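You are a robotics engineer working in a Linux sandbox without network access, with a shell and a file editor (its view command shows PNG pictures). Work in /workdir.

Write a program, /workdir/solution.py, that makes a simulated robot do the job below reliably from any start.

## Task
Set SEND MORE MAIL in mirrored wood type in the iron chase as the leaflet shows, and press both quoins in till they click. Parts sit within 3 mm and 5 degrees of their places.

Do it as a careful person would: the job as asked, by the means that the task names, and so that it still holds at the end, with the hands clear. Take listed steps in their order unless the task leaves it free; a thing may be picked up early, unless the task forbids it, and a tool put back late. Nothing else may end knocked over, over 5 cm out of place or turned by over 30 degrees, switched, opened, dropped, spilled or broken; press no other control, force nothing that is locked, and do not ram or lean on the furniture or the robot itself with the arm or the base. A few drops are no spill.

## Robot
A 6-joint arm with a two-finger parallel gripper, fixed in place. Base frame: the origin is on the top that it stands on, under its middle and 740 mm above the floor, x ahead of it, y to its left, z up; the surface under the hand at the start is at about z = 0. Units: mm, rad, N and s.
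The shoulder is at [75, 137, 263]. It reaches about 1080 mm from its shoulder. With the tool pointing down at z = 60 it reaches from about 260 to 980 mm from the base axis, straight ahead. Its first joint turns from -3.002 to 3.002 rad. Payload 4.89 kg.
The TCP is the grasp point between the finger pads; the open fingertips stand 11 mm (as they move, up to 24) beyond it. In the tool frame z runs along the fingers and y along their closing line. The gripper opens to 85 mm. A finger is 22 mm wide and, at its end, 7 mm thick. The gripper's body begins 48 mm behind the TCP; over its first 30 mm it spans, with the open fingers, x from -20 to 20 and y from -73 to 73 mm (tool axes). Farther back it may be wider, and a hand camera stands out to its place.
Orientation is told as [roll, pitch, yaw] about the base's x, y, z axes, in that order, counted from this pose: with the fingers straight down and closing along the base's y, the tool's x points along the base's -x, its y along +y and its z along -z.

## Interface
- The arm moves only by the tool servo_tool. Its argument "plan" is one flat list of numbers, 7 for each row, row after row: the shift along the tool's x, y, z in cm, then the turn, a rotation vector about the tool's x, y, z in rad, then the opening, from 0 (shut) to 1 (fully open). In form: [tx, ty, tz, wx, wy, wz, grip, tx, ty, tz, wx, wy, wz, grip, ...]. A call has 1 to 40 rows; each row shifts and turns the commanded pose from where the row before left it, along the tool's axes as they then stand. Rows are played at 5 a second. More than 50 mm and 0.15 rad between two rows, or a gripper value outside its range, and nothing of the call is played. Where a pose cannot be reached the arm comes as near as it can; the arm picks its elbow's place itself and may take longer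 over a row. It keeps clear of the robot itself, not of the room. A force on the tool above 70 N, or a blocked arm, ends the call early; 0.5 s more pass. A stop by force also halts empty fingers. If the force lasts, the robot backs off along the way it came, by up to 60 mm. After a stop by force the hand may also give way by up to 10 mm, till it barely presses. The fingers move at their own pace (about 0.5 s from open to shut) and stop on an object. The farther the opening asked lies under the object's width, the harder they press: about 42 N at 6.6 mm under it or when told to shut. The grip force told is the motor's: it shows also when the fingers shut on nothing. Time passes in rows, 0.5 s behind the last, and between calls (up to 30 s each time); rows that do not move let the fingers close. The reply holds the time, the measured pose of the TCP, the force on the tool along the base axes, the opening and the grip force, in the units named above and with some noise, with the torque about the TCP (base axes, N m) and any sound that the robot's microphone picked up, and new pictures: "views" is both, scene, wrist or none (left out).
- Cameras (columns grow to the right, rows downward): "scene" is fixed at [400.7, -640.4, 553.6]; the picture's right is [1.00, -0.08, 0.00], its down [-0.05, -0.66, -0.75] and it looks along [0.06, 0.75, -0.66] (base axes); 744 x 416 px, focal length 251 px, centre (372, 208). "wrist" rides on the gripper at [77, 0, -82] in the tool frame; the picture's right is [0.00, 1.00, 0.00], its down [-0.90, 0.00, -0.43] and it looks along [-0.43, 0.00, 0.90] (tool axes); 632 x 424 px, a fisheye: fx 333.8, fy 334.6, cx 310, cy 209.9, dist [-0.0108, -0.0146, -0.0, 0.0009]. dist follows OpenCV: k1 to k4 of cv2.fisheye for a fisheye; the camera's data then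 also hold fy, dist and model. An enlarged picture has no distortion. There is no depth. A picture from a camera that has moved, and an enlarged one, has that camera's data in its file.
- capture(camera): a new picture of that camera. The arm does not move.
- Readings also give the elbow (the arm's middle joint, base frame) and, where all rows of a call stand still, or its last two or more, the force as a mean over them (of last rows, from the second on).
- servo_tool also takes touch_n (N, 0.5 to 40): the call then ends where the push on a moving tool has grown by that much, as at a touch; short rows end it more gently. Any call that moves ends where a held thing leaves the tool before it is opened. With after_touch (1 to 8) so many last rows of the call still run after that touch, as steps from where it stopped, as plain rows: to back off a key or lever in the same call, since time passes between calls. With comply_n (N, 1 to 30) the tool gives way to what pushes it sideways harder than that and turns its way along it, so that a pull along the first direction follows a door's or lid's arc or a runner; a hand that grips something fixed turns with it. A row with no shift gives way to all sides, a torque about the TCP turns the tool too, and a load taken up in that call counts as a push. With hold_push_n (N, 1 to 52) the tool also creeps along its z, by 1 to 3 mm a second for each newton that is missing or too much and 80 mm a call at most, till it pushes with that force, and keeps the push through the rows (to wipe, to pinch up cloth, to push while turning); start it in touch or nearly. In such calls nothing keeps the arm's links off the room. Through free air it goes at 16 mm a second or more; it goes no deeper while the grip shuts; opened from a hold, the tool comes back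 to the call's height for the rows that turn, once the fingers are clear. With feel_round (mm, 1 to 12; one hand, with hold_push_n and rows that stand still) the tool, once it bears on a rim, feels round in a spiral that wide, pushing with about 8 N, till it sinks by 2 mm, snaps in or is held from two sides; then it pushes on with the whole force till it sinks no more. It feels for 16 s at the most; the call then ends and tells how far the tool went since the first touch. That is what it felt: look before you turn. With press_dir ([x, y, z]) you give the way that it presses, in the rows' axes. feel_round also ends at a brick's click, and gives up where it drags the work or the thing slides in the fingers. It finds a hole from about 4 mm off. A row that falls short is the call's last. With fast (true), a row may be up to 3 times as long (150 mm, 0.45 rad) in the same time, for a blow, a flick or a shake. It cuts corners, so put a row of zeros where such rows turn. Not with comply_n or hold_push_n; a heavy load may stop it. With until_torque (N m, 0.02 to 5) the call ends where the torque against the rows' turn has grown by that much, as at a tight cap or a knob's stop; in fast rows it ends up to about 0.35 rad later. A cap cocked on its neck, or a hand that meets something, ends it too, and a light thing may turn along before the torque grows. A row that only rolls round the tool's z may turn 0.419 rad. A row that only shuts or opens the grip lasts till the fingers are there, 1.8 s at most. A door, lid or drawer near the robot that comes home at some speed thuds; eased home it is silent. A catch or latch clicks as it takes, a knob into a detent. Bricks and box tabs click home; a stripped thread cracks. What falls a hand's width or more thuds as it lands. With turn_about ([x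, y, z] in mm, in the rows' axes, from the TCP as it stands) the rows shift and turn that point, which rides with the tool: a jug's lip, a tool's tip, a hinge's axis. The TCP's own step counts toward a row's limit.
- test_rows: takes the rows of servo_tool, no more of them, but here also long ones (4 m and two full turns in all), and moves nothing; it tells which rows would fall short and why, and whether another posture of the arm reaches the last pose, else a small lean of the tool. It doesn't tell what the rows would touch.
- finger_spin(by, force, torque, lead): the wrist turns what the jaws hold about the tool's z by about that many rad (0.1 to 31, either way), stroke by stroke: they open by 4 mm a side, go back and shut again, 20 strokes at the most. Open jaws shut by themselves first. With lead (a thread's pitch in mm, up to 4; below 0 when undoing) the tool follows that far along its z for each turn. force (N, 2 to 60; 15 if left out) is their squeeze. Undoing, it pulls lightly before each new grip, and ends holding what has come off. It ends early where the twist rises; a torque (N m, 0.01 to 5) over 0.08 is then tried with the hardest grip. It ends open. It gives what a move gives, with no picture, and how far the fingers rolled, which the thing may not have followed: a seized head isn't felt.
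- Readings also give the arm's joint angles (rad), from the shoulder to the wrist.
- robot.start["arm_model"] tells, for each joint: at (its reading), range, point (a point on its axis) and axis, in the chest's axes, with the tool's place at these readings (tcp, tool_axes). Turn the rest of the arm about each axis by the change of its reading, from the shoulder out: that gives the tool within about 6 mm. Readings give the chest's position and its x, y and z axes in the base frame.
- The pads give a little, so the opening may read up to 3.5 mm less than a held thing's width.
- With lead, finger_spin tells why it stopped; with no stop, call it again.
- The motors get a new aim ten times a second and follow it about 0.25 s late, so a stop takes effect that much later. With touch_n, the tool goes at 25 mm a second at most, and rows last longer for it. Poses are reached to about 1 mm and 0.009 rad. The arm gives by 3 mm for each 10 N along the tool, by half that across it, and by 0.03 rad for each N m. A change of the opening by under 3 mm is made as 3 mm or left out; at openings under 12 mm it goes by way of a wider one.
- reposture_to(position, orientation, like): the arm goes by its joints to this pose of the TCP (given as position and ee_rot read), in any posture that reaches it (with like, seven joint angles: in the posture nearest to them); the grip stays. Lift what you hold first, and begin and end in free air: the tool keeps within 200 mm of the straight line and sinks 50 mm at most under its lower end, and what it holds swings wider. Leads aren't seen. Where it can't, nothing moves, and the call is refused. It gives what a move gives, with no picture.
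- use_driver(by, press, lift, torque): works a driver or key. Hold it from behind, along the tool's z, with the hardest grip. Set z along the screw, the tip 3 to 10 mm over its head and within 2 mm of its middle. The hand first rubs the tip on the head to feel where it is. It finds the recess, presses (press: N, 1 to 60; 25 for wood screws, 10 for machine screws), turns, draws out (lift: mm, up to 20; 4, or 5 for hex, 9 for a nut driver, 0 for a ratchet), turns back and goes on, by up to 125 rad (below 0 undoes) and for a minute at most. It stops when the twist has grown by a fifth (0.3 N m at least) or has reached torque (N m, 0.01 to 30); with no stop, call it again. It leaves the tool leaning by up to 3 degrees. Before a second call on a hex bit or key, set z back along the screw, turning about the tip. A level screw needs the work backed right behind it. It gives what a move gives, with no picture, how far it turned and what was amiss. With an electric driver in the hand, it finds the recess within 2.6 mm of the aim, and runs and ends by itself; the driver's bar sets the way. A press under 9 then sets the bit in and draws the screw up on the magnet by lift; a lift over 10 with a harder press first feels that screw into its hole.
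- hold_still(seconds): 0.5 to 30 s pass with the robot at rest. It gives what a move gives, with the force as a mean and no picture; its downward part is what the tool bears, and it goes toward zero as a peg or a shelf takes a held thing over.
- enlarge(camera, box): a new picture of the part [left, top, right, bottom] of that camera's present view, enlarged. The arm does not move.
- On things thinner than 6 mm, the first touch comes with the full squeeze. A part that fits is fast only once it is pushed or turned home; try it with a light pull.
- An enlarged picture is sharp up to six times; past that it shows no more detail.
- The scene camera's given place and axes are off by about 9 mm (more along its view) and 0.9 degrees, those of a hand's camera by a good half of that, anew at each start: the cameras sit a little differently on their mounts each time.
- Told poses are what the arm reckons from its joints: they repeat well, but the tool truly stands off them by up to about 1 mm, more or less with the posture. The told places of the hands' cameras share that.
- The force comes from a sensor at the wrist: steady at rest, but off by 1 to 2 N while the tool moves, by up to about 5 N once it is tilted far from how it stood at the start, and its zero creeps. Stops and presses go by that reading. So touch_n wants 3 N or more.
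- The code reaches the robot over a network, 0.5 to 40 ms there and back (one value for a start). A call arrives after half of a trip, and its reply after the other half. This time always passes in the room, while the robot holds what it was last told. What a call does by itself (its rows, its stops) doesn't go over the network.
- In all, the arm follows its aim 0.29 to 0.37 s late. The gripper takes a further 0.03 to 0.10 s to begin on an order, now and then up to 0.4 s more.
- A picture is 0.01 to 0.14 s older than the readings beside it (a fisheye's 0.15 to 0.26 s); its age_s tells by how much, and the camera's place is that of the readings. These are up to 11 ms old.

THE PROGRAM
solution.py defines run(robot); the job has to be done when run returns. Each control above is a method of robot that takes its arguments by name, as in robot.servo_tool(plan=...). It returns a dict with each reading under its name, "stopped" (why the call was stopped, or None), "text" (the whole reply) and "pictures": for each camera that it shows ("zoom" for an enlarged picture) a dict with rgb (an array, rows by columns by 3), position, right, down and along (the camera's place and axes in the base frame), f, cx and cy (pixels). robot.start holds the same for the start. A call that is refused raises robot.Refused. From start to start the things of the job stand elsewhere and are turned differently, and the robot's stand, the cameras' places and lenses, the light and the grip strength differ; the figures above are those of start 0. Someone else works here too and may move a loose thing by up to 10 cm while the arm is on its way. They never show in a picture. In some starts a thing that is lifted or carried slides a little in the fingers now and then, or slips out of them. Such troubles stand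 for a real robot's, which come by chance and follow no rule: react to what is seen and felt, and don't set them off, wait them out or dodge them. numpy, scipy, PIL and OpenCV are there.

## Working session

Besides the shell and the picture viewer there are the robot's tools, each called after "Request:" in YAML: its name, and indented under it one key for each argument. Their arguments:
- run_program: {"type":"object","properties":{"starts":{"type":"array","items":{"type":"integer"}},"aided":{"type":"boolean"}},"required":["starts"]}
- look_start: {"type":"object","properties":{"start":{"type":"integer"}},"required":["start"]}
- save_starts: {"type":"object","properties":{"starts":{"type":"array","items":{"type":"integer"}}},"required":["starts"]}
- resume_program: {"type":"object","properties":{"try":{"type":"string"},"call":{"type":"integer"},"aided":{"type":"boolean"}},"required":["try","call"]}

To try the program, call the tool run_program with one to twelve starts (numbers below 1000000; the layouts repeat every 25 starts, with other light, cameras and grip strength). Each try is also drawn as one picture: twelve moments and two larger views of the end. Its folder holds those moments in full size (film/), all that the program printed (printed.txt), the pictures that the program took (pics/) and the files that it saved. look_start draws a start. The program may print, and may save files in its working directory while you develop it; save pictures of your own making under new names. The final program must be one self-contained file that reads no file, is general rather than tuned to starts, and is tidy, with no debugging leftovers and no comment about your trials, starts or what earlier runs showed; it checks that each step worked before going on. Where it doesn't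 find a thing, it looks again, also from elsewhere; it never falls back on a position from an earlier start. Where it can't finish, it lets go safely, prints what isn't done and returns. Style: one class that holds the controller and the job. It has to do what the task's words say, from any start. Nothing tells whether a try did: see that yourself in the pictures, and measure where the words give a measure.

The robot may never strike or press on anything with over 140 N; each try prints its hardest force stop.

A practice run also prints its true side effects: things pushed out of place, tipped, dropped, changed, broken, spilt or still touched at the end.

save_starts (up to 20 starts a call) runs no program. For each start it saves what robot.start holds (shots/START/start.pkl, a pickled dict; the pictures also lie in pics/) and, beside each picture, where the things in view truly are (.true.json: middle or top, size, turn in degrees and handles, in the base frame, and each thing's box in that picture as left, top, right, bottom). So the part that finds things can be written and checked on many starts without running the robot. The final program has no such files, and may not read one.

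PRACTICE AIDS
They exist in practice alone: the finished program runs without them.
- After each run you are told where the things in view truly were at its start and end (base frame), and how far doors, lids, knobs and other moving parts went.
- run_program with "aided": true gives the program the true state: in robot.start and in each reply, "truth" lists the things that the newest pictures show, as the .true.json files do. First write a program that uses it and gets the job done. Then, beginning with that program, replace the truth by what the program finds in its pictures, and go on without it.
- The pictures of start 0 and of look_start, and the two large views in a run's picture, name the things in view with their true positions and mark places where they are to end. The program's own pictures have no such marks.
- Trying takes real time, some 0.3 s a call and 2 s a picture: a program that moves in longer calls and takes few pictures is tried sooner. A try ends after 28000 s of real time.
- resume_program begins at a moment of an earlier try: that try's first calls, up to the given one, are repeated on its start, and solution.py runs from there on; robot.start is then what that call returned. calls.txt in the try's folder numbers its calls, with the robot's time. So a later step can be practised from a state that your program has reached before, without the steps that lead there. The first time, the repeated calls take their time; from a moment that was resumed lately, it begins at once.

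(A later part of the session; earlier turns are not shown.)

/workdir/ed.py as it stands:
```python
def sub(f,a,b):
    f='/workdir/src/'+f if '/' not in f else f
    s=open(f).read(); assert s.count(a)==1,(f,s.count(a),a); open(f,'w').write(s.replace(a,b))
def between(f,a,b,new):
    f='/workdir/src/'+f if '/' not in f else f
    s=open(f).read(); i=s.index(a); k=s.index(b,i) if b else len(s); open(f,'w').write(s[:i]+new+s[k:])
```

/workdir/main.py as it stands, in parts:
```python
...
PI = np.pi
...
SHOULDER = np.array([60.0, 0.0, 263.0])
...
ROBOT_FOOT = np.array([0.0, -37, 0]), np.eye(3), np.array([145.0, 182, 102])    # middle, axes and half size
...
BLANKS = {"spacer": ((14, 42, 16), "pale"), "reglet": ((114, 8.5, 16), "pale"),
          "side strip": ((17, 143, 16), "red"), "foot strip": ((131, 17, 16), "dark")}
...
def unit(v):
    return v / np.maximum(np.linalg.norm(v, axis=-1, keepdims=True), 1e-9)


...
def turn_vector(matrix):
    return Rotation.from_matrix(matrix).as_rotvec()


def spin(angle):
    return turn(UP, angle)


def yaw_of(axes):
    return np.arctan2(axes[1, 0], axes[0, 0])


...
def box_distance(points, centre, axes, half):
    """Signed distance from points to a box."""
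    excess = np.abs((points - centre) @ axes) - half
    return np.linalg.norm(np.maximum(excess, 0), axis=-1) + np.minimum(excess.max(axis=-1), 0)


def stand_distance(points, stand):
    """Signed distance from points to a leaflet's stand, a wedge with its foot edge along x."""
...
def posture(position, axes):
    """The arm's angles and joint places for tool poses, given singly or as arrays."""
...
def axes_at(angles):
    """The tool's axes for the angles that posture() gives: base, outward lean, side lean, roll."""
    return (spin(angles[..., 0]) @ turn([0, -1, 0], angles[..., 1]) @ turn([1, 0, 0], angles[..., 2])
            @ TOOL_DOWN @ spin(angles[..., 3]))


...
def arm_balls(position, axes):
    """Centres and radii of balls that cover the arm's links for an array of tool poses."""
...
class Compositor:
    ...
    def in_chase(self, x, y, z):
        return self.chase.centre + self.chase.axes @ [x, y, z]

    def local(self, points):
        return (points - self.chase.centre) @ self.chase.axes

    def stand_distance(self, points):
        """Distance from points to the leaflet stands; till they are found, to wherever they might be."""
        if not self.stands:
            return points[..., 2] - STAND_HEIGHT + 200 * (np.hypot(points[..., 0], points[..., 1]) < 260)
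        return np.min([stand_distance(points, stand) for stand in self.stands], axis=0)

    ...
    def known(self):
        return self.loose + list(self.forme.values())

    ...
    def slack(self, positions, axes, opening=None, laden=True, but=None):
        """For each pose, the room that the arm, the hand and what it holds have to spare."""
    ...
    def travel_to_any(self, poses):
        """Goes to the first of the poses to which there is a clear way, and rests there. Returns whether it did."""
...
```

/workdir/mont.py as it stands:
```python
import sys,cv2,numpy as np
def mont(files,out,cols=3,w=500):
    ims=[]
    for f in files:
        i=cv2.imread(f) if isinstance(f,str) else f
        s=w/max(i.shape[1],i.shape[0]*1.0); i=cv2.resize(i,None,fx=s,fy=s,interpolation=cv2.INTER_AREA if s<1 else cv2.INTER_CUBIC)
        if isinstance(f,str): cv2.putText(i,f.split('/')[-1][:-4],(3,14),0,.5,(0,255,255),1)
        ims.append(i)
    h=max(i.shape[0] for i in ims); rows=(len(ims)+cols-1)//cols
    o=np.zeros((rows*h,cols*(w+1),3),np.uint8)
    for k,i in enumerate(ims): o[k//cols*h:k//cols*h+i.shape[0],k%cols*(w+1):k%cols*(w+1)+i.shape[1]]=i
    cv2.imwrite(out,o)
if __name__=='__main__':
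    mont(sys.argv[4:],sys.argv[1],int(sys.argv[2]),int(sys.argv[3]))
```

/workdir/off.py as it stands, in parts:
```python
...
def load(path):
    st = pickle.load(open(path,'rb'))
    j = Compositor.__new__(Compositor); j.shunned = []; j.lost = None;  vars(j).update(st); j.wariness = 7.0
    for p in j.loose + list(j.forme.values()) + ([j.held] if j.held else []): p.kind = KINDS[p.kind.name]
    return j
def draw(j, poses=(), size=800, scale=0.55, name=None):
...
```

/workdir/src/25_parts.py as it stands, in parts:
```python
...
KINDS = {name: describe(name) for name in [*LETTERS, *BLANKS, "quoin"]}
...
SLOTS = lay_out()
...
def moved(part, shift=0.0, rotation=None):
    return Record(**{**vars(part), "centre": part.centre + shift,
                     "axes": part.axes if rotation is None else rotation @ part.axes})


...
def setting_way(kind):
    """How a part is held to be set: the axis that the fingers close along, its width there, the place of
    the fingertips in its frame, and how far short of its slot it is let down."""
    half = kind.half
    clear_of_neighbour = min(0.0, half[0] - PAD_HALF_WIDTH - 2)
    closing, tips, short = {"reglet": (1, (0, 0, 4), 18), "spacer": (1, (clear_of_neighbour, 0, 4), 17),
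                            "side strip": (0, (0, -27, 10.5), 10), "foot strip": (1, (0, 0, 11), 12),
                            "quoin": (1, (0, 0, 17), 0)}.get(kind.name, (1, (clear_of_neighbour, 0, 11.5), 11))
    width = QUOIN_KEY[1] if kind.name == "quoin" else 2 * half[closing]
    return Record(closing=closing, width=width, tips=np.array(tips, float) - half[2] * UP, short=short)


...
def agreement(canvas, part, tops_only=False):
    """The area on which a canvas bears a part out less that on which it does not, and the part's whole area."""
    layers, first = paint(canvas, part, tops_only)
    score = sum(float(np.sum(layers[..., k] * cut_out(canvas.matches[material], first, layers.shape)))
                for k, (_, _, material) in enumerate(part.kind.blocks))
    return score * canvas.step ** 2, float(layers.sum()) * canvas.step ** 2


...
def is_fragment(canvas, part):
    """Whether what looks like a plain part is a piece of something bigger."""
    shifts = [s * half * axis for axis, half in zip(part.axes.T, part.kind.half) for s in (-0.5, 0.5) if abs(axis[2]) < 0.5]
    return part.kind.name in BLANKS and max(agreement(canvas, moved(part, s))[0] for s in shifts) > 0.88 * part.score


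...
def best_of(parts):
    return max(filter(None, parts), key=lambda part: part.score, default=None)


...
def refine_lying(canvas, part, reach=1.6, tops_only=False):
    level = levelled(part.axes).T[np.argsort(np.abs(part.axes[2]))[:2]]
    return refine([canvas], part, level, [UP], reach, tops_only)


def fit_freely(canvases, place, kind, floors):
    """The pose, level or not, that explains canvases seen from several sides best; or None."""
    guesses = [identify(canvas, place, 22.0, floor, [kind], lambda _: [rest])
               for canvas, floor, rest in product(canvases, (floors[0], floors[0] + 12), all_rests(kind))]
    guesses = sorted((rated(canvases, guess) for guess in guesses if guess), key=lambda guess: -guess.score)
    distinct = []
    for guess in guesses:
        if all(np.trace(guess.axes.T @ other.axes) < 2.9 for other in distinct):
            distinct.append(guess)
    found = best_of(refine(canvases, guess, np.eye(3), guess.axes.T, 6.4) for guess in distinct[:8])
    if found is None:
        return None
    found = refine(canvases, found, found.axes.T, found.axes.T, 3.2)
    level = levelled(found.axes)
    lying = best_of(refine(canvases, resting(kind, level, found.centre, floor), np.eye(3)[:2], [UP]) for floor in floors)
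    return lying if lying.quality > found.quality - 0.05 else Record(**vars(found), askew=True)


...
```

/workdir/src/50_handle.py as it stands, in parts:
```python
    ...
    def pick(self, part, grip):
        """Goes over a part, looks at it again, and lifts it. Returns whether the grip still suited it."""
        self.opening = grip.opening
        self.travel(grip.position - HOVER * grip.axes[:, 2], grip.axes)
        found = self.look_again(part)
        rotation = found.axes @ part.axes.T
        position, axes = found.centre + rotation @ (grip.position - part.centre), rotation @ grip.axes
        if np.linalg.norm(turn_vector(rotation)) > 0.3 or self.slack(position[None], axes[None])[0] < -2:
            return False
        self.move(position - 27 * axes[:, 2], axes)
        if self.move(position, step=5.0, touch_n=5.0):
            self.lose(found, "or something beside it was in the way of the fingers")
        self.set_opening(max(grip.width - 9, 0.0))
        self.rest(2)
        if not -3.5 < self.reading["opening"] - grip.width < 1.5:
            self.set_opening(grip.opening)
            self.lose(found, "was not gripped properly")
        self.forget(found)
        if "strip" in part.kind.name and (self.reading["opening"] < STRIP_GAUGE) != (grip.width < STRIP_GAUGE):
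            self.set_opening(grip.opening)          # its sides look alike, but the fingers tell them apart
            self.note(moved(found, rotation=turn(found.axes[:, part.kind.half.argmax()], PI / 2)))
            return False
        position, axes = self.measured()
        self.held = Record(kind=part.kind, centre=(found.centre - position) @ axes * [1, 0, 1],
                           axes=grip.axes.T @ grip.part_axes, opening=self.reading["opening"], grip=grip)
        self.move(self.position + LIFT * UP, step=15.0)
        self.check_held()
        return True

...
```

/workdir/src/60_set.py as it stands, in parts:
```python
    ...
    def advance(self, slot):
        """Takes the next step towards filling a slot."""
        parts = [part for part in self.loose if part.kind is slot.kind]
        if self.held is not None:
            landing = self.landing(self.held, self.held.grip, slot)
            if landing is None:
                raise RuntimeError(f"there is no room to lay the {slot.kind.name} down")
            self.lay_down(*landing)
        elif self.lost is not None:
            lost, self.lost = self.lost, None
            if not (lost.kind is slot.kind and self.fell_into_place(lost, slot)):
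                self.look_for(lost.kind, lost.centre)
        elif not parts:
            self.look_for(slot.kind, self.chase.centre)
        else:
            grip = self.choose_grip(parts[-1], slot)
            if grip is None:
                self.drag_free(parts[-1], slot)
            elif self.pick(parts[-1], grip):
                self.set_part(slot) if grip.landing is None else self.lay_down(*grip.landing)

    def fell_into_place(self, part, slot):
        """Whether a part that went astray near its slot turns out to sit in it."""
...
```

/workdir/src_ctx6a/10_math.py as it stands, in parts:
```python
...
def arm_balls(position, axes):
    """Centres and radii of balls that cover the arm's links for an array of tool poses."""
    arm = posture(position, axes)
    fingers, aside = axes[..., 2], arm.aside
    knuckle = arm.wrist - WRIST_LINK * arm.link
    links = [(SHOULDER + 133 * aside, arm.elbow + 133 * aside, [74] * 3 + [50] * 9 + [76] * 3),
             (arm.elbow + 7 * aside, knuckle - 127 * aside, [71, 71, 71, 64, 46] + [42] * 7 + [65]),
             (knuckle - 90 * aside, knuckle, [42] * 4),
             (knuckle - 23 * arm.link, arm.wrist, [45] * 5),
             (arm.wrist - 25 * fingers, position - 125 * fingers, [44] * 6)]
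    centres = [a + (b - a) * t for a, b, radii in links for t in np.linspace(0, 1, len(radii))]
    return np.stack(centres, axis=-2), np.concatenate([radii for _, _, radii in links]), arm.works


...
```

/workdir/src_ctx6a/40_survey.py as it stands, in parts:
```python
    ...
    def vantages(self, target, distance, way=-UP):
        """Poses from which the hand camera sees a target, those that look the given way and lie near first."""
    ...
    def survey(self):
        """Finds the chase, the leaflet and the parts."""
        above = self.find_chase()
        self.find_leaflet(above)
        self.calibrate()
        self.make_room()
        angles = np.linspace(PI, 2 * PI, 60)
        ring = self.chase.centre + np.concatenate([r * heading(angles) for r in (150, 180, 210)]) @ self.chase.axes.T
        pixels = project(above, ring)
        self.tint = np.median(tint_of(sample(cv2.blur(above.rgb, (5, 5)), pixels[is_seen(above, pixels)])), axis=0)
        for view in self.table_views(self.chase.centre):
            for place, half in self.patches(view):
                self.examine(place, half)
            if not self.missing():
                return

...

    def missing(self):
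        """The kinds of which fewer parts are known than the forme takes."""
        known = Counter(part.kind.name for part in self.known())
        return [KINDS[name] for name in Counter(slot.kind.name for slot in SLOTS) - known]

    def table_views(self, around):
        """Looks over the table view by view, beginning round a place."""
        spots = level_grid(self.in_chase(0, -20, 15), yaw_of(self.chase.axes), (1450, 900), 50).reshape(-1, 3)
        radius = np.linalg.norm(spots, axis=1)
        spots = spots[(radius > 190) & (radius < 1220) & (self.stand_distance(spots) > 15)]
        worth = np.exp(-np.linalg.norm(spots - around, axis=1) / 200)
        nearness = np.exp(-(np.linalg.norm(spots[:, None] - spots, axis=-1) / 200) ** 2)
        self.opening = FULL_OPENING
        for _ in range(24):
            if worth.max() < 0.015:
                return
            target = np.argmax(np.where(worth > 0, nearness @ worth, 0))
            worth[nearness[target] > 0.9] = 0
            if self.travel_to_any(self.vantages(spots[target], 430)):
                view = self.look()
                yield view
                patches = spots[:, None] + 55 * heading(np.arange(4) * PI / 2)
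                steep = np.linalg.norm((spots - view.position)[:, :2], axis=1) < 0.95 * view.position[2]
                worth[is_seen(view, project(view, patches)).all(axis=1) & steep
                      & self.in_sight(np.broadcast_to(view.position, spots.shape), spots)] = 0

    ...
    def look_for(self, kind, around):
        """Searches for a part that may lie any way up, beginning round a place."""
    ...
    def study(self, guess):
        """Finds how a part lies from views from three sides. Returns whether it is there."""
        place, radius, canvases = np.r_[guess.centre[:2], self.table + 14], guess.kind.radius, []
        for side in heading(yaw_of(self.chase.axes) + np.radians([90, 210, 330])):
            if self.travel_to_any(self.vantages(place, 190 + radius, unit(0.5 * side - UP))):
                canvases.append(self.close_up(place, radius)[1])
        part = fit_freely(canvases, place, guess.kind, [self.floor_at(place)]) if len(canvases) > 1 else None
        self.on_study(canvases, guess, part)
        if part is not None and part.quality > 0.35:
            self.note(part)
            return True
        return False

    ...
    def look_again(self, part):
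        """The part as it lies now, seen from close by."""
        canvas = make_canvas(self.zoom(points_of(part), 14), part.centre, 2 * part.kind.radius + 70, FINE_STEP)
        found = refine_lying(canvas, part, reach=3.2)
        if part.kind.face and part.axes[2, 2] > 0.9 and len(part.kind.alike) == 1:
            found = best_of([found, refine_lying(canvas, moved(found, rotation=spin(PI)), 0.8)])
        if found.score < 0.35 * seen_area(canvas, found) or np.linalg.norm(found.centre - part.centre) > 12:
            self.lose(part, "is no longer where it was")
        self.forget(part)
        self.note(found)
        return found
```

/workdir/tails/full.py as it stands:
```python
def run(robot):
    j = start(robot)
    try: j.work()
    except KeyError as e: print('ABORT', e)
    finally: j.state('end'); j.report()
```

```bash
cd /workdir && python3 - <<'E'
from ed import *
sub('25_parts.py', '''    """Whether what looks like a plain part is a piece of something bigger."""
    shifts = [s * half * axis for axis, half in zip(part.axes.T, part.kind.half) for s in (-0.5, 0.5) if abs(axis[2]) < 0.5]
    return part.kind.name in BLANKS and max(agreement(canvas, moved(part, s))[0] for s in shifts) > 0.88 * part.score
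''', '''    """Whether what looks like a part is a piece of something bigger."""
    sides = [half * axis for axis, half in zip(part.axes.T, part.kind.half) if abs(axis[2]) < 0.7]
    shifted = [agreement(canvas, moved(part, share * side))[0] for side in sides for share in (-0.6, 0.6)]
    return max(shifted) > 0.88 * agreement(canvas, part)[0]
''')
sub('25_parts.py', '''def fit_freely(''', '''def reread(canvas, letter):
    """The upright letter, either way round, that matches a canvas best in the place of a like one."""
    kinds = [kind for kind in KINDS.values() if kind.face and abs(kind.half[0] - letter.kind.half[0]) < 3]
    return best_of(refine_lying(canvas, Record(kind=kind, centre=letter.centre, axes=spin(angle) @ letter.axes))
                   for kind in kinds for angle in (0, PI)[:3 - len(kind.alike)])


def fit_freely(''')
sub('40_survey.py', '''        if part.kind.face and part.axes[2, 2] > 0.9 and len(part.kind.alike) == 1:
            found = best_of([found, refine_lying(canvas, moved(found, rotation=spin(PI)), 0.8)])
''', '''        if part.kind.face and part.axes[2, 2] > 0.9:
            found = reread(canvas, found)
''')
sub('40_survey.py', '''        if part is not None and part.quality > 0.35:
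''', '''        if part is not None and part.quality > 0.35 and not all(is_fragment(canvas, part) for canvas in canvases):
''')
sub('40_survey.py', '''    def table_views(self, around):''', '''    def check_surplus(self):
        """Looks closely at the parts of which more are known than the forme takes."""
        surplus = Counter(part.kind.name for part in self.known()) - Counter(slot.kind.name for slot in SLOTS)
        for part in [part for part in self.loose if part.kind.name in surplus]:
            if self.travel_to_any(self.vantages(part.centre, 150 + part.kind.radius)):
                self.look_again(part)

    def table_views(self, around):''')
sub('50_handle.py', '''        if np.linalg.norm(turn_vector(rotation)) > 0.3 or self.slack(position[None], axes[None])[0] < -2:
            return False
''', '''        unchanged = found.kind is part.kind and np.linalg.norm(turn_vector(rotation)) < 0.3
        if not unchanged or self.slack(position[None], axes[None])[0] < -2:
            return False
''')
sub('60_set.py', '''            if not (lost.kind is slot.kind and self.fell_into_place(lost, slot)):
                self.look_for(lost.kind, lost.centre)
        elif not parts:
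            self.look_for(slot.kind, self.chase.centre)
''', '''            if self.is_missing(lost.kind) and not (lost.kind is slot.kind and self.fell_into_place(lost, slot)):
                self.look_for(lost.kind, lost.centre)
        elif not parts:
            self.check_surplus()
            if self.is_missing(slot.kind):
                self.look_for(slot.kind, self.chase.centre)
''')
between('40_survey.py', '    def missing(self):', '    def check_surplus', '''    def is_missing(self, kind):
        """Whether fewer parts of a kind are known than the forme takes."""
        return sum(part.kind is kind for part in self.known()) < sum(slot.kind is kind for slot in SLOTS)

''')
sub('40_survey.py', "            if not self.missing():\n", "            if not any(map(self.is_missing, KINDS.values())):\n")
sub('25_parts.py', '(0, 0, 4), 18), "spacer": (1, (clear_of_neighbour, 0, 4), 17)', '(0, 0, 4), 20), "spacer": (1, (clear_of_neighbour, 0, 4), 18.5)')
sub('25_parts.py', '(clear_of_neighbour, 0, 11.5), 11))', '(clear_of_neighbour, 0, 11.5), 14))')
E
./build.sh tails/full.py; grep -n 'missing()' src/*.py; ./lg.sh 031_start4 168 177 260 | grep -v enlarge; ls t2*.py; cat t21.py 2>/dev/null | head -40
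```

```text
 #168 t264 rows1 [-338.3 231.9 49.1] F [0.0, 1.2, 2.9] op 0.0 39.9 
 #169 t266 rows4 T [-326.5 232.2 48.9] F [-0.1, -1.0, 3.0] op 0.0 40.6 
 #170 t267 rows2 [-326. 232.1 99.2] F [-0.5, 0.3, -0.2] op 0.0 40.0 
[170] note D at [-328.5 236.3 10. ] up [0. 0. 1.] yaw -29.8 q 0.57
[171] note D at [-331.2 237.6 10. ] up [0. 0. 1.] yaw -31.1 q 0.61
[171] grip D at [-331.2 237.6 10. ] up [0. 0. 1.] yaw -31.1 q 0.61 (array([-99. , -23.4, 9.1, 20.2]), np.float64(0.4363323129985824), np.float64(56.0), array([-174.1, -157.5, 26.7])) 0.9s
 #172 t271 rows13 [-350.1 249. 76.2] F [-0.1, 0.4, 0.4] op 56.4 0.0 
[173] note D at [-331. 236.5 10. ] up [0. 0. 1.] yaw -31.1 q 0.84
 #174 t272 rows1 [-339.8 241.4 50.9] F [-0.1, 1.0, 0.7] op 56.4 0.0 
 #175 t274 rows6 T [-332.4 236.7 30.4] F [0.0, 0.5, 0.3] op 56.4 0.1 ['the forearm leant on something, up to 22 N']
[175] TROUBLE the D or something beside it was in the way of the fingers
 #176 t275 rows3 [-332.4 236.6 30.5] F [-0.1, 0.3, 0.4] op 56.4 0.0 ['the forearm leant on something, up to 22 N']
 #177 t276 rows2 [-333.8 238.5 45.7] F [-0.1, 0.8, 0.0] op 56.4 0.0 ['the forearm leant on something, up to 21 N']
t2.py
t20.py
t21.py
t22.py
t23.py
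t24.py
t25.py
t25b.py
from t20 import *
def cap(p,a0,a1,l,r): return (np.sqrt((p[:,0]-p[:,0].clip(a0,a1))**2+(p[:,1]-l)**2+p[:,2]**2)-r).min()
fo=[(p,n[1]) for p,n in zip(P,names) if n[0]=='forearm']
def res(x): return [min(cap(p['fore'],x[0],x[1],x[2],x[3]),cap(p['w1'],x[4],x[4],x[5],x[6]),cap(p['w1'][:,[1,0,2]],40,134,0,x[7]))+F/10 for p,F in fo]
r=least_squares(res,[370,392,10,64,0,150,60,42]); print(r.x,r.fun)
```

```bash
cd /workdir && cat > t26.py <<'E'
from off import *
from mont import mont
import re
ims=[]
for run,tag,loc,ang in (('031_start4','s03',[-332.4,236.7,30.4],[-99,-23.4,9.1,20.2]),('032_start7','s00',[-331.3,112.8,26.1],[-33.7,0,0,19.2])):
    j=load(f'runs/{run}/state_{tag}.pkl'); p=j.in_chase(*loc); ax=axes_at(np.radians(np.array(ang)))
    c,r,w=arm_balls(p[None],ax[None]); a=posture(p,ax)
    print(run,'span',a.span,'elbow',j.local(a.elbow),'knuckle',j.local(a.wrist-100*a.link),'base',j.local(SHOULDER))
    for s in j.stands:
        print(' stand',j.local(s.centre),np.degrees(yaw_of(j.chase.axes.T@s.axes)).round(1),hasattr(s,'home')); d=stand_distance(c[0],s)-r; print('  upper',d[:15].round(),'\n  fore',d[15:28].round(),'\n  wr',d[28:].round())
    d=j.stand_distance(c[0])-r; k=15+d[15:28].argmin(); print(' nearest forearm ball',k-15,j.local(c[0][k]), 'foot',(box_distance(c[0],*ROBOT_FOOT)-r)[15:28].min())
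    ims.append(draw(j,[(p,ax)],700,.5))
mont(ims,'v/a.png',2,700)
E
python3 t26.py; cat t20.py | head -50
```

```text
031_start4 span 788.7085861734456 elbow [ 67.3 348.4 383.2] knuckle [-329.5  275.1  289.4] base [470.  285.1 263.1]
 stand [-43.5 128.5   0.1] 3.5 True
  upper [240. 214. 189. 188. 165. 142. 121. 103.  89.  80.  78.  80.  56.  60.  64.] 
  fore [63. 59. 56. 60. 77. 80. 80. 81. 83. 85. 89. 93. 80.] 
  wr [ 73.  52.  37.  31.  15.  34.  59.  86. 114. 126. 113. 102.  91.  81.  71.]
 stand [  0. 560.   0.] 180.0 False
  upper [269. 248. 229. 235. 219. 205. 193. 185. 180. 179. 178. 177. 151. 151. 152.] 
  fore [69. 59. 50. 48. 57. 52. 42. 33. 24. 15. 18. 37. 39.] 
  wr [ 76.  94. 116. 139. 128. 140. 155. 173. 193. 203. 193. 183. 174. 165. 155.]
 nearest forearm ball 9 [-215.8  385.8  312.9] foot 265.44334877673134
032_start7 span 701.1392305349794 elbow [ 66.4 330.1 475.1] knuckle [-233.3  132.6  268.1] base [427.3 403.1 262.9]
 stand [ 13.4 147.3  -0.1] -0.6 True
  upper [156. 132. 109. 113.  97.  86.  81.  83.  91. 105. 121. 137. 127. 143. 159.] 
  fore [145. 127. 109.  99.  99.  86.  69.  53.  37.  23.  12.  16.  11.] 
  wr [ 50.  68.  89. 112. 101. 112. 128. 147. 170. 180. 169. 158. 148. 138. 129.]
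 stand [ -0. 560.   0.] 180.0 False
  upper [203. 185. 170. 180. 170. 163. 161. 163. 170. 180. 193. 207. 195. 209. 223.] 
  fore [160. 146. 133. 128. 135. 129. 120. 113. 109. 106. 105. 107.  91.] 
  wr [146. 172. 199. 227. 218. 226. 237. 250. 266. 274. 267. 260. 252. 245. 238.]
 nearest forearm ball 12 [-258.5  257.1  268.1] foot 363.1053431976833
from off import *
data=[]
for f in sys.argv[1:]:
    d,stands=pickle.load(open(f,'rb')); data+=d
j=load('runs/025_start3/state_s00.pkl'); stands=j.stands
edge=[]
for s in stands:
    e=np.concatenate([np.c_[np.linspace(-210,210,141),np.full(141,151),np.full(141,264.5)]]+[np.c_[np.full(50,x),np.linspace(0,151,50),np.linspace(3,264.5,50)] for x in (-210,210)])
    edge.append(s.centre+e@s.axes.T)
edge=np.concatenate(edge)
def frames(pos,ax,q):
    base=q[0]; ah,aside=heading(np.array(base)),heading(np.array(base+PI/2))
    u=np.sin(q[1])*ah+np.cos(q[1])*UP; el=SHOULDER+425*u
    f=np.sin(q[1]+q[3])*ah+np.cos(q[1]+q[3])*UP; kn=el+392*f
    a=posture(pos,ax)
    F=lambda d:np.column_stack([d,aside,np.cross(d,aside)])
    return dict(upper=(SHOULDER,F(u)),fore=(el,F(f)),w1=(kn,F(a.link)),w2=(a.wrist,np.column_stack([ax[:,2],np.cross(a.link,ax[:,2]),a.link])))
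names=[];P=[]
for t in data:
    (pos,ax),q,hit=t[-1]
    if hit is None: continue
    fr=frames(pos,ax,q); P.append({n:(edge-o)@A for n,(o,A) in fr.items()}); names.append((hit[0],int(hit[1]),len(t)))
B=dict(upper=[(-58,122,71,205,58),(122,302,92,184,46),(302,483,71,205,58)],fore=[(-58,105,-50,75,58),(105,268,-31,45,38),(268,432,-50,60,42)],w1=[(-45,45,60,175,42)])
def bd(p,b): return box_distance(p,np.array([(b[0]+b[1])/2,(b[2]+b[3])/2,0]),np.eye(3),np.array([(b[1]-b[0])/2,(b[3]-b[2])/2,b[4]]))
if __name__=='__main__':
  for p,n in zip(P,names):
    out=sorted((bd(p[k],b).min().round(1),k,i,p[k][bd(p[k],b).argmin()].round()) for k in B for i,b in enumerate(B[k]))
    print(n,[(float(a),b,c,d.tolist()) for a,b,c,d in out[:2]])
```

View /workdir/v/a.png

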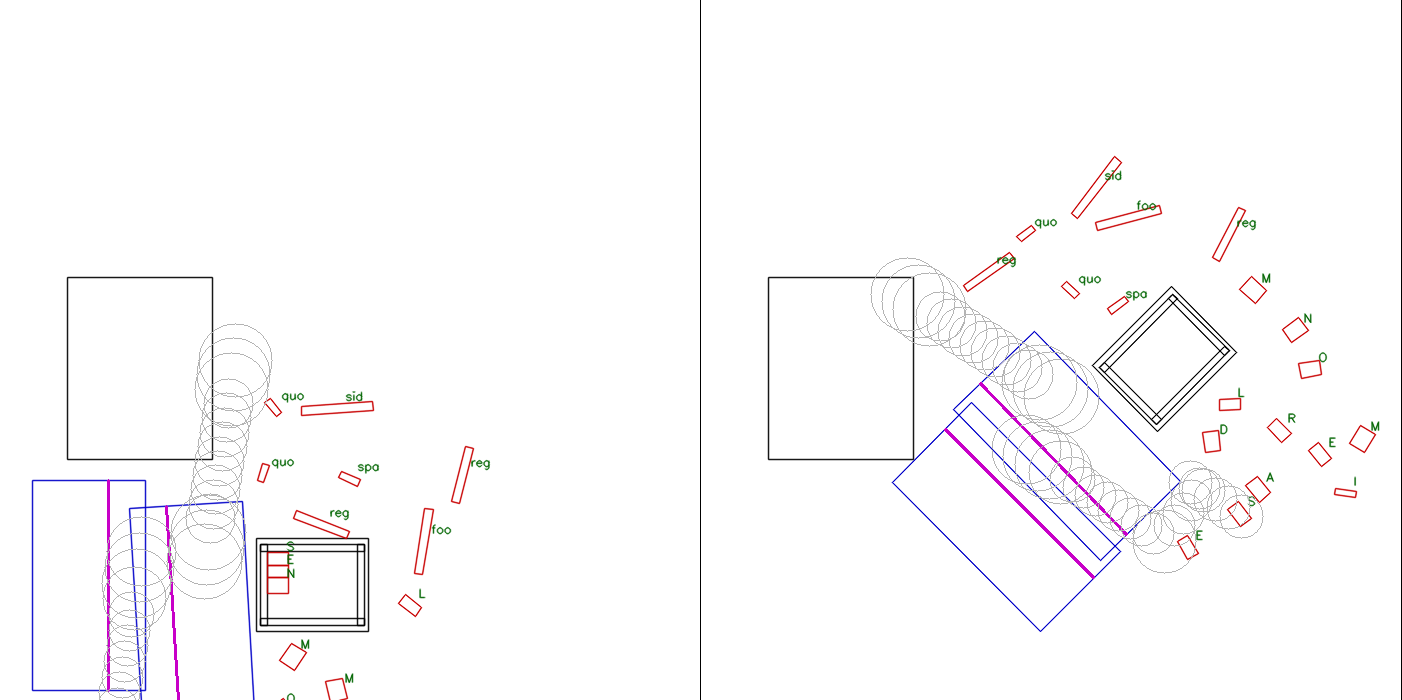

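```bash
cd /workdir && ls runs/02[6-9]*/*.pkl | grep -v 'state\|d0' ; cat > t27.py <<'E'
import sys,glob
sys.argv[1:]=[f for f in glob.glob('runs/02[6-9]*/*.pkl') if 'state' not in f and '/d0' not in f]
from t20 import *
def show(p,lab):
    out=[]
    for a in (392,360,330,300,270,200,130,65,0):
        d=np.linalg.norm(p-[a,7,0],axis=1); out.append(d.min())
    k=np.hypot(np.hypot(p[:,1]-7,p[:,2]),p[:,0]-p[:,0].clip(0,392)).argmin()
    print(lab,np.array(out).round(),'nearest',p[k].round())
for p,n in zip(P,names):
    if n[0]=='forearm': show(p['fore'],n)
for run,tag,loc,ang in (('031_start4','s03',[-332.4,236.7,30.4],[-99,-23.4,9.1,20.2]),('032_start7','s00',[-331.3,112.8,26.1],[-33.7,0,0,19.2])):
    j=load(f'runs/{run}/state_{tag}.pkl'); p=j.in_chase(*loc); ax=axes_at(np.radians(np.array(ang))); a=posture(p,ax)
    kn=a.wrist-100*a.link-134*a.aside; f=unit(kn-a.elbow); A=np.column_stack([f,a.aside,np.cross(f,a.aside)])
    for s in j.stands:
        e=np.concatenate([np.c_[np.linspace(-210,210,141),np.full(141,151),np.full(141,264.5)]]+[np.c_[np.full(50,x),np.linspace(0,151,50),np.linspace(3,264.5,50)] for x in (-210,210)])
        show((s.centre+e@s.axes.T-a.elbow)@A,run)
E
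python3 t27.py
```

```text
runs/029_start3/contacts.pkl
('forearm', 9, 7) [ 65.  90. 116. 142. 168. 230. 289. 345. 404.] nearest [440.  19. -42.]
('forearm', 6, 9) [ 62.  80. 100. 122. 145. 201. 259. 308. 357.] nearest [419.  39. -46.]
('forearm', 4, 7) [ 67.  92. 115. 139. 162. 209. 258. 306. 354.] nearest [444. -14. -36.]
('forearm', 7, 7) [ 66.  89. 113. 137. 161. 219. 278. 332. 389.] nearest [438.  33. -40.]
('forearm', 9, 10) [ 63.  84. 104. 124. 139. 177. 220. 261. 302.] nearest [433. -27. -33.]
('forearm', 7, 7) [ 66.  87. 109. 131. 154. 208. 262. 313. 364.] nearest [434.  33. -43.]
('forearm', 9, 8) [ 63.  78.  95. 113. 131. 175. 220. 262. 304.] nearest [421.  40. -45.]
('forearm', 5, 7) [ 64.  81.  98. 116. 134. 177. 221. 262. 304.] nearest [422.  34. -50.]
('forearm', 5, 10) [ 63.  60.  70.  85. 100. 137. 174. 208. 243.] nearest [369.  18. -58.]
('forearm', 6, 7) [ 64.  82.  99. 117. 134. 175. 216. 254. 292.] nearest [429.  11. -52.]
('forearm', 30, 11) [ 62.  79. 102. 128. 156. 222. 290. 354. 418.] nearest [414.  36. -50.]
('forearm', 21, 11) [ 69.  85. 107. 132. 159. 225. 292. 356. 420.] nearest [416.  34. -59.]
('forearm', 32, 11) [ 65.  82. 104. 128. 154. 218. 284. 347. 410.] nearest [416.  36. -53.]
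('forearm', 9, 9) [114. 120. 131. 146. 164. 214. 269. 323. 378.] nearest [401.  77. -89.]
('forearm', 22, 11) [ 95. 100. 111. 127. 146. 197. 253. 307. 360.] nearest [395.  72. -69.]
('forearm', 11, 8) [123. 126. 133. 145. 159. 201. 250. 298. 347.] nearest [393.  92. -88.]
('forearm', 13, 10) [ 98. 101. 109. 121. 135. 176. 223. 268. 311.] nearest [393.  81. -65.]
('forearm', 11, 10) [ 66.  80.  99. 119. 141. 196. 252. 305. 359.] nearest [413.  58. -37.]
031_start4 [144. 134. 130. 126. 124. 120. 120. 124. 131.] nearest [167.  95. -81.]
031_start4 [103.  77.  59.  53.  60.  80. 100. 118. 137.] nearest [304. -17. -47.]
032_start7 [ 75.  57.  51.  59.  72. 106. 142. 177. 212.] nearest [334. -23. -41.]
032_start7 [159. 150. 146. 146. 148. 159. 178. 201. 227.] nearest [ 315. -129.  -52.]
```

```bash
cd /workdir && python3 - <<'E'
from ed import *
sub('10_math.py','[71, 71, 71, 64, 46] + [42] * 7 + [65]','[71, 71, 71, 64, 47, 43, 43, 43, 50, 59, 62, 65, 65]')
E
./build.sh tails/full.py; cat t7.py; cat t22.py
```

```text
from off import *
def fake_drag(s, pose, shift): print('   drag', shift @ s.chase.axes, np.degrees(posture(*pose).angles), s.route((s.position, s.axes), (pose[0] + LIFT * UP, pose[1])) is not None)
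Compositor.drag = fake_drag; Compositor.look_again = lambda s, p: p
verbose = '-v' in sys.argv
for path in [a for a in sys.argv[1:] if a != '-v']:
    j = load(path); print(path, [k.name for k in j.missing()]); T = time.time(); steps = []
    for slot in SLOTS:
        if not [p for p in j.loose if p.kind is slot.kind]: continue
        for step in range(6):
            part = [p for p in j.loose if p.kind is slot.kind][-1]
            t = time.time(); g = j.choose_grip(part, slot); dt = time.time()-t
            if g is None:
                print(slot.number, slot.kind.name, 'NONE', j.local(part.centre), np.linalg.norm(part.centre).round(), f'{dt:.1f}s'); j.opening = 0.0
                try: j.drag_free(part, slot)
                except RuntimeError as e: print(e); break
                continue
            j.opening = g.opening; r = j.route((j.position,j.axes),(g.position-HOVER*g.axes[:,2], g.axes))
            if verbose or r is None: print(slot.number, slot.kind.name, j.local(part.centre), 'r', np.linalg.norm(part.centre).round(), 'ang', np.degrees(posture(g.position,g.axes).angles), 'op', g.opening, 'tip', (g.position+tip_reach(g.width)*g.axes[:,2]-part.centre)@part.axes, 'end', None if g.landing is None else (np.degrees(g.end_pitch).round(), j.local(g.landing[0])), f'{dt:.1f}s', 'route', None if r is None else len(r[0]))
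            j.forget(part); held = j.held = in_hand(part, g); j.opening = g.width
            end = g.landing or g.end; r = j.route((g.position + LIFT * UP, g.axes), (end[0] + (LIFT if g.landing else 10) * UP, end[1])); j.held = None
            if r is None: print(slot.number, 'NO LADEN ROUTE')
            if g.landing is None:
                j.position, j.axes = g.end; j.position = j.position + 30*UP
                j.forme[slot.number] = Record(kind=slot.kind, centre=j.in_chase(*slot.centre), axes=j.chase.axes); break
            pos, ax = g.landing
            part = resting(part.kind, levelled(ax@held.axes), pos+ax@held.centre, j.table); j.note(part)
            j.position, j.axes = pos-HOVER*ax[:,2], ax
        steps.append(step + 1)
    print(steps, round(time.time() - T))
from off import *
import copy
def fake_drag(s, pose, shift): s.log.append(f'drag{np.linalg.norm(shift):.0f}' + ('' if s.route((s.position, s.axes), (pose[0] + LIFT * UP, pose[1])) is not None else '-NOROUTE'))
Compositor.drag = fake_drag; Compositor.look_again = lambda s, p: p
def plan(j, slot):
    j.log = []
    for step in range(8):
        part = [p for p in j.loose if p.kind is slot.kind][-1]
        g = j.choose_grip(part, slot)
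        if g is None:
            j.opening = 0.0
            try: j.drag_free(part, slot)
            except RuntimeError as e: return False
            continue
        j.opening = g.opening
        if j.route((j.position,j.axes),(g.position-HOVER*g.axes[:,2], g.axes)) is None: j.log.append('NOROUTE'); return False
        j.forget(part); held = j.held = in_hand(part, g); j.opening = g.width
        end = g.landing or g.end; r = j.route((g.position + LIFT * UP, g.axes), (end[0] + (LIFT if g.landing else 10) * UP, end[1])); j.held = None
        if r is None: j.log.append('NOLADEN'); return False
        if g.landing is None: return True
        j.log.append('shift'); pos, ax = g.landing
        j.note(resting(part.kind, levelled(ax@held.axes), pos+ax@held.centre, j.table)); j.position, j.axes = pos-HOVER*ax[:,2], ax
    return False
if __name__ == '__main__':
  n, RMIN, RMAX = map(int, sys.argv[1].split(","))
  for path in sys.argv[2:]:
    j0 = load(path); j0.stands[1] = j0.stands[1] if hasattr(j0.stands[1], 'home') else j0.rear_stand(); rng = np.random.default_rng(5); T = time.time(); bad = drags = k = 0
    while k < n:
        slot = SLOTS[rng.choice([5, 12, 4, 16, 17, 15, 14])]
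        loc = np.r_[rng.uniform(-500, 500), rng.uniform(-330, 260), 0]; c = j0.in_chase(*loc); r = np.linalg.norm(c)
        if np.linalg.norm(loc) > 500 or not RMIN < r < RMAX or (loc[0] > 0) == bool(slot.kind.face) and abs(loc[0]) > 200: continue
        part = resting(slot.kind, spin(rng.uniform(0, 6.3)) @ usual_rests(slot.kind)[-1], c, j0.table)
        j = copy.copy(j0); j.loose = [p for p in j0.loose if p.kind is not slot.kind and np.linalg.norm(p.centre - c) < 900]; j.spread = list(j0.spread); j.loose = [p for p in j.loose if box_distance(outline_of(part), *boxes_of(p)[0]).min() > 25]
        if j.clearance(outline_of(part)) < 15: continue
        k += 1; j.note(part); j.position, j.axes = j.in_chase(0, -60, 120), j.hand_across_lines()
        ok = plan(j, slot); drags += any('drag' in l for l in j.log)
        if not ok or len(j.log) > 4 or any('NO' in l for l in j.log): bad += not ok; print('  ', ok, slot.kind.name, loc.round(), round(r), j.log, flush=True)
    print(path, 'bad', bad, 'drags', drags, 'of', n, round(time.time() - T), 's', flush=True)
```

```bash
cd /workdir && sed -i 's/\[k.name for k in j.missing()\]/[k for k in KINDS if j.is_missing(KINDS[k])]/' t7.py && (python3 t7.py runs/031_start{0,1,2,4}/state_s00.pkl runs/030_start3/state_s00.pkl > /tmp/a.txt & python3 t7.py runs/032_start{5,6,7,8}/state_s00.pkl runs/017_start10/state_survey.pkl; wait; cat /tmp/a.txt)
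```

```text
runs/032_start5/state_s00.pkl []
[1, 1, 1, 1, 3, 2, 1, 1, 1, 4, 1, 1, 2, 1, 1, 1, 1, 3, 2] 7
runs/032_start6/state_s00.pkl ['D']
17 quoin NONE [ 402.6 -198.2    9. ] 1116.0 0.4s
the quoin can be neither gripped nor slid
18 quoin NONE [ 244.5 -303.4    9. ] 1084.0 0.4s
the quoin can be neither gripped nor slid
[1, 1, 1, 3, 1, 1, 1, 1, 3, 1, 1, 1, 1, 2, 2, 2, 1, 1] 6
runs/032_start7/state_s00.pkl []
[2, 2, 1, 1, 3, 1, 1, 1, 2, 3, 2, 1, 2, 1, 1, 1, 1, 2, 2] 6
runs/032_start8/state_s00.pkl ['D']
15 side strip NONE [ 278.8 -249.5    8. ] 1065.0 0.3s
the side strip can be neither gripped nor slid
[1, 1, 1, 3, 1, 2, 1, 1, 3, 1, 1, 1, 1, 2, 1, 2, 2, 2] 8
runs/017_start10/state_survey.pkl []
[2, 1, 1, 1, 3, 1, 1, 1, 1, 3, 1, 1, 1, 1, 1, 1, 2, 3, 2] 4
runs/031_start0/state_s00.pkl []
9 reglet NONE [ 163.8 -290.8    4.3] 1095.0 0.2s
   drag [-8.5  8.5  0. ] [-18.8  37.2   1.1 -91.5] True
[1, 1, 1, 1, 3, 1, 1, 1, 1, 4, 1, 1, 1, 1, 1, 1, 1, 3, 3] 5
runs/031_start1/state_s00.pkl []
9 reglet NONE [ 205.4 -262.9    4.3] 1022.0 0.2s
   drag [-64.7  26.8   0. ] [-11.1  28.6   0.  -90. ] True
17 quoin NONE [427.5 -32.1   9. ] 1050.0 0.4s
   drag [-64.7  26.8   0. ] [  8.   37.2   0.  -90. ] True
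[1, 1, 1, 1, 3, 1, 1, 1, 1, 4, 2, 1, 1, 1, 1, 1, 1, 4, 3] 20
runs/031_start2/state_s00.pkl []
15 side strip NONE [378.7  39.    8. ] 1024.0 0.3s
   drag [-15.3  37.    0. ] [-0.  27.2 19.4 85.5] True
[1, 1, 1, 1, 3, 1, 1, 1, 1, 3, 1, 1, 1, 1, 1, 3, 1, 3, 2] 13
runs/031_start4/state_s00.pkl []
3 D NONE [-340.5  236.3   10. ] 818.0 0.7s
   drag [ -8.4 -20.3   0. ] [-95.8 -14.3   0.1  45.2] True
[1, 1, 2, 3, 3, 1, 2, 2, 2, 3, 1, 1, 1, 1, 1, 1, 1, 2, 2] 29
runs/030_start3/state_s00.pkl []
[1, 1, 1, 1, 3, 1, 1, 1, 1, 3, 1, 1, 1, 1, 1, 1, 2, 3, 2] 3
```

```bash
cd /workdir && ls && wc -l src/*.py
```

```text
build.sh
data
dd.py
ds.py
dv.py
ed.py
fit0.py
he0.npy
lg.sh
lib0.py
lib1.py
main.py
mont.py
off.py
pics
q.py
rs.sh
runs
sd.py
shots
solution.py
src
src_ctx3
src_ctx5a
src_ctx6a
st.py
start0
t1.py
t10.py
t11.py
t12.py
t13.py
t14.py
t15.py
t16.py
t17.py
t18.py
t19.py
t2.py
t20.py
t21.py
t22.py
t23.py
t24.py
t25.py
t25b.py
t26.py
t27.py
t3.py
t4.py
t5.py
t6.py
t7.py
t8.py
t9.py
tails
v
    46 src/00_head.py
    32 src/05_kit.py
   150 src/10_math.py
   207 src/20_vision_math.py
   335 src/25_parts.py
   173 src/30_class.py
   402 src/40_survey.py
   257 src/50_handle.py
   342 src/60_set.py
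     4 src/99_tail.py
  1948 total
```

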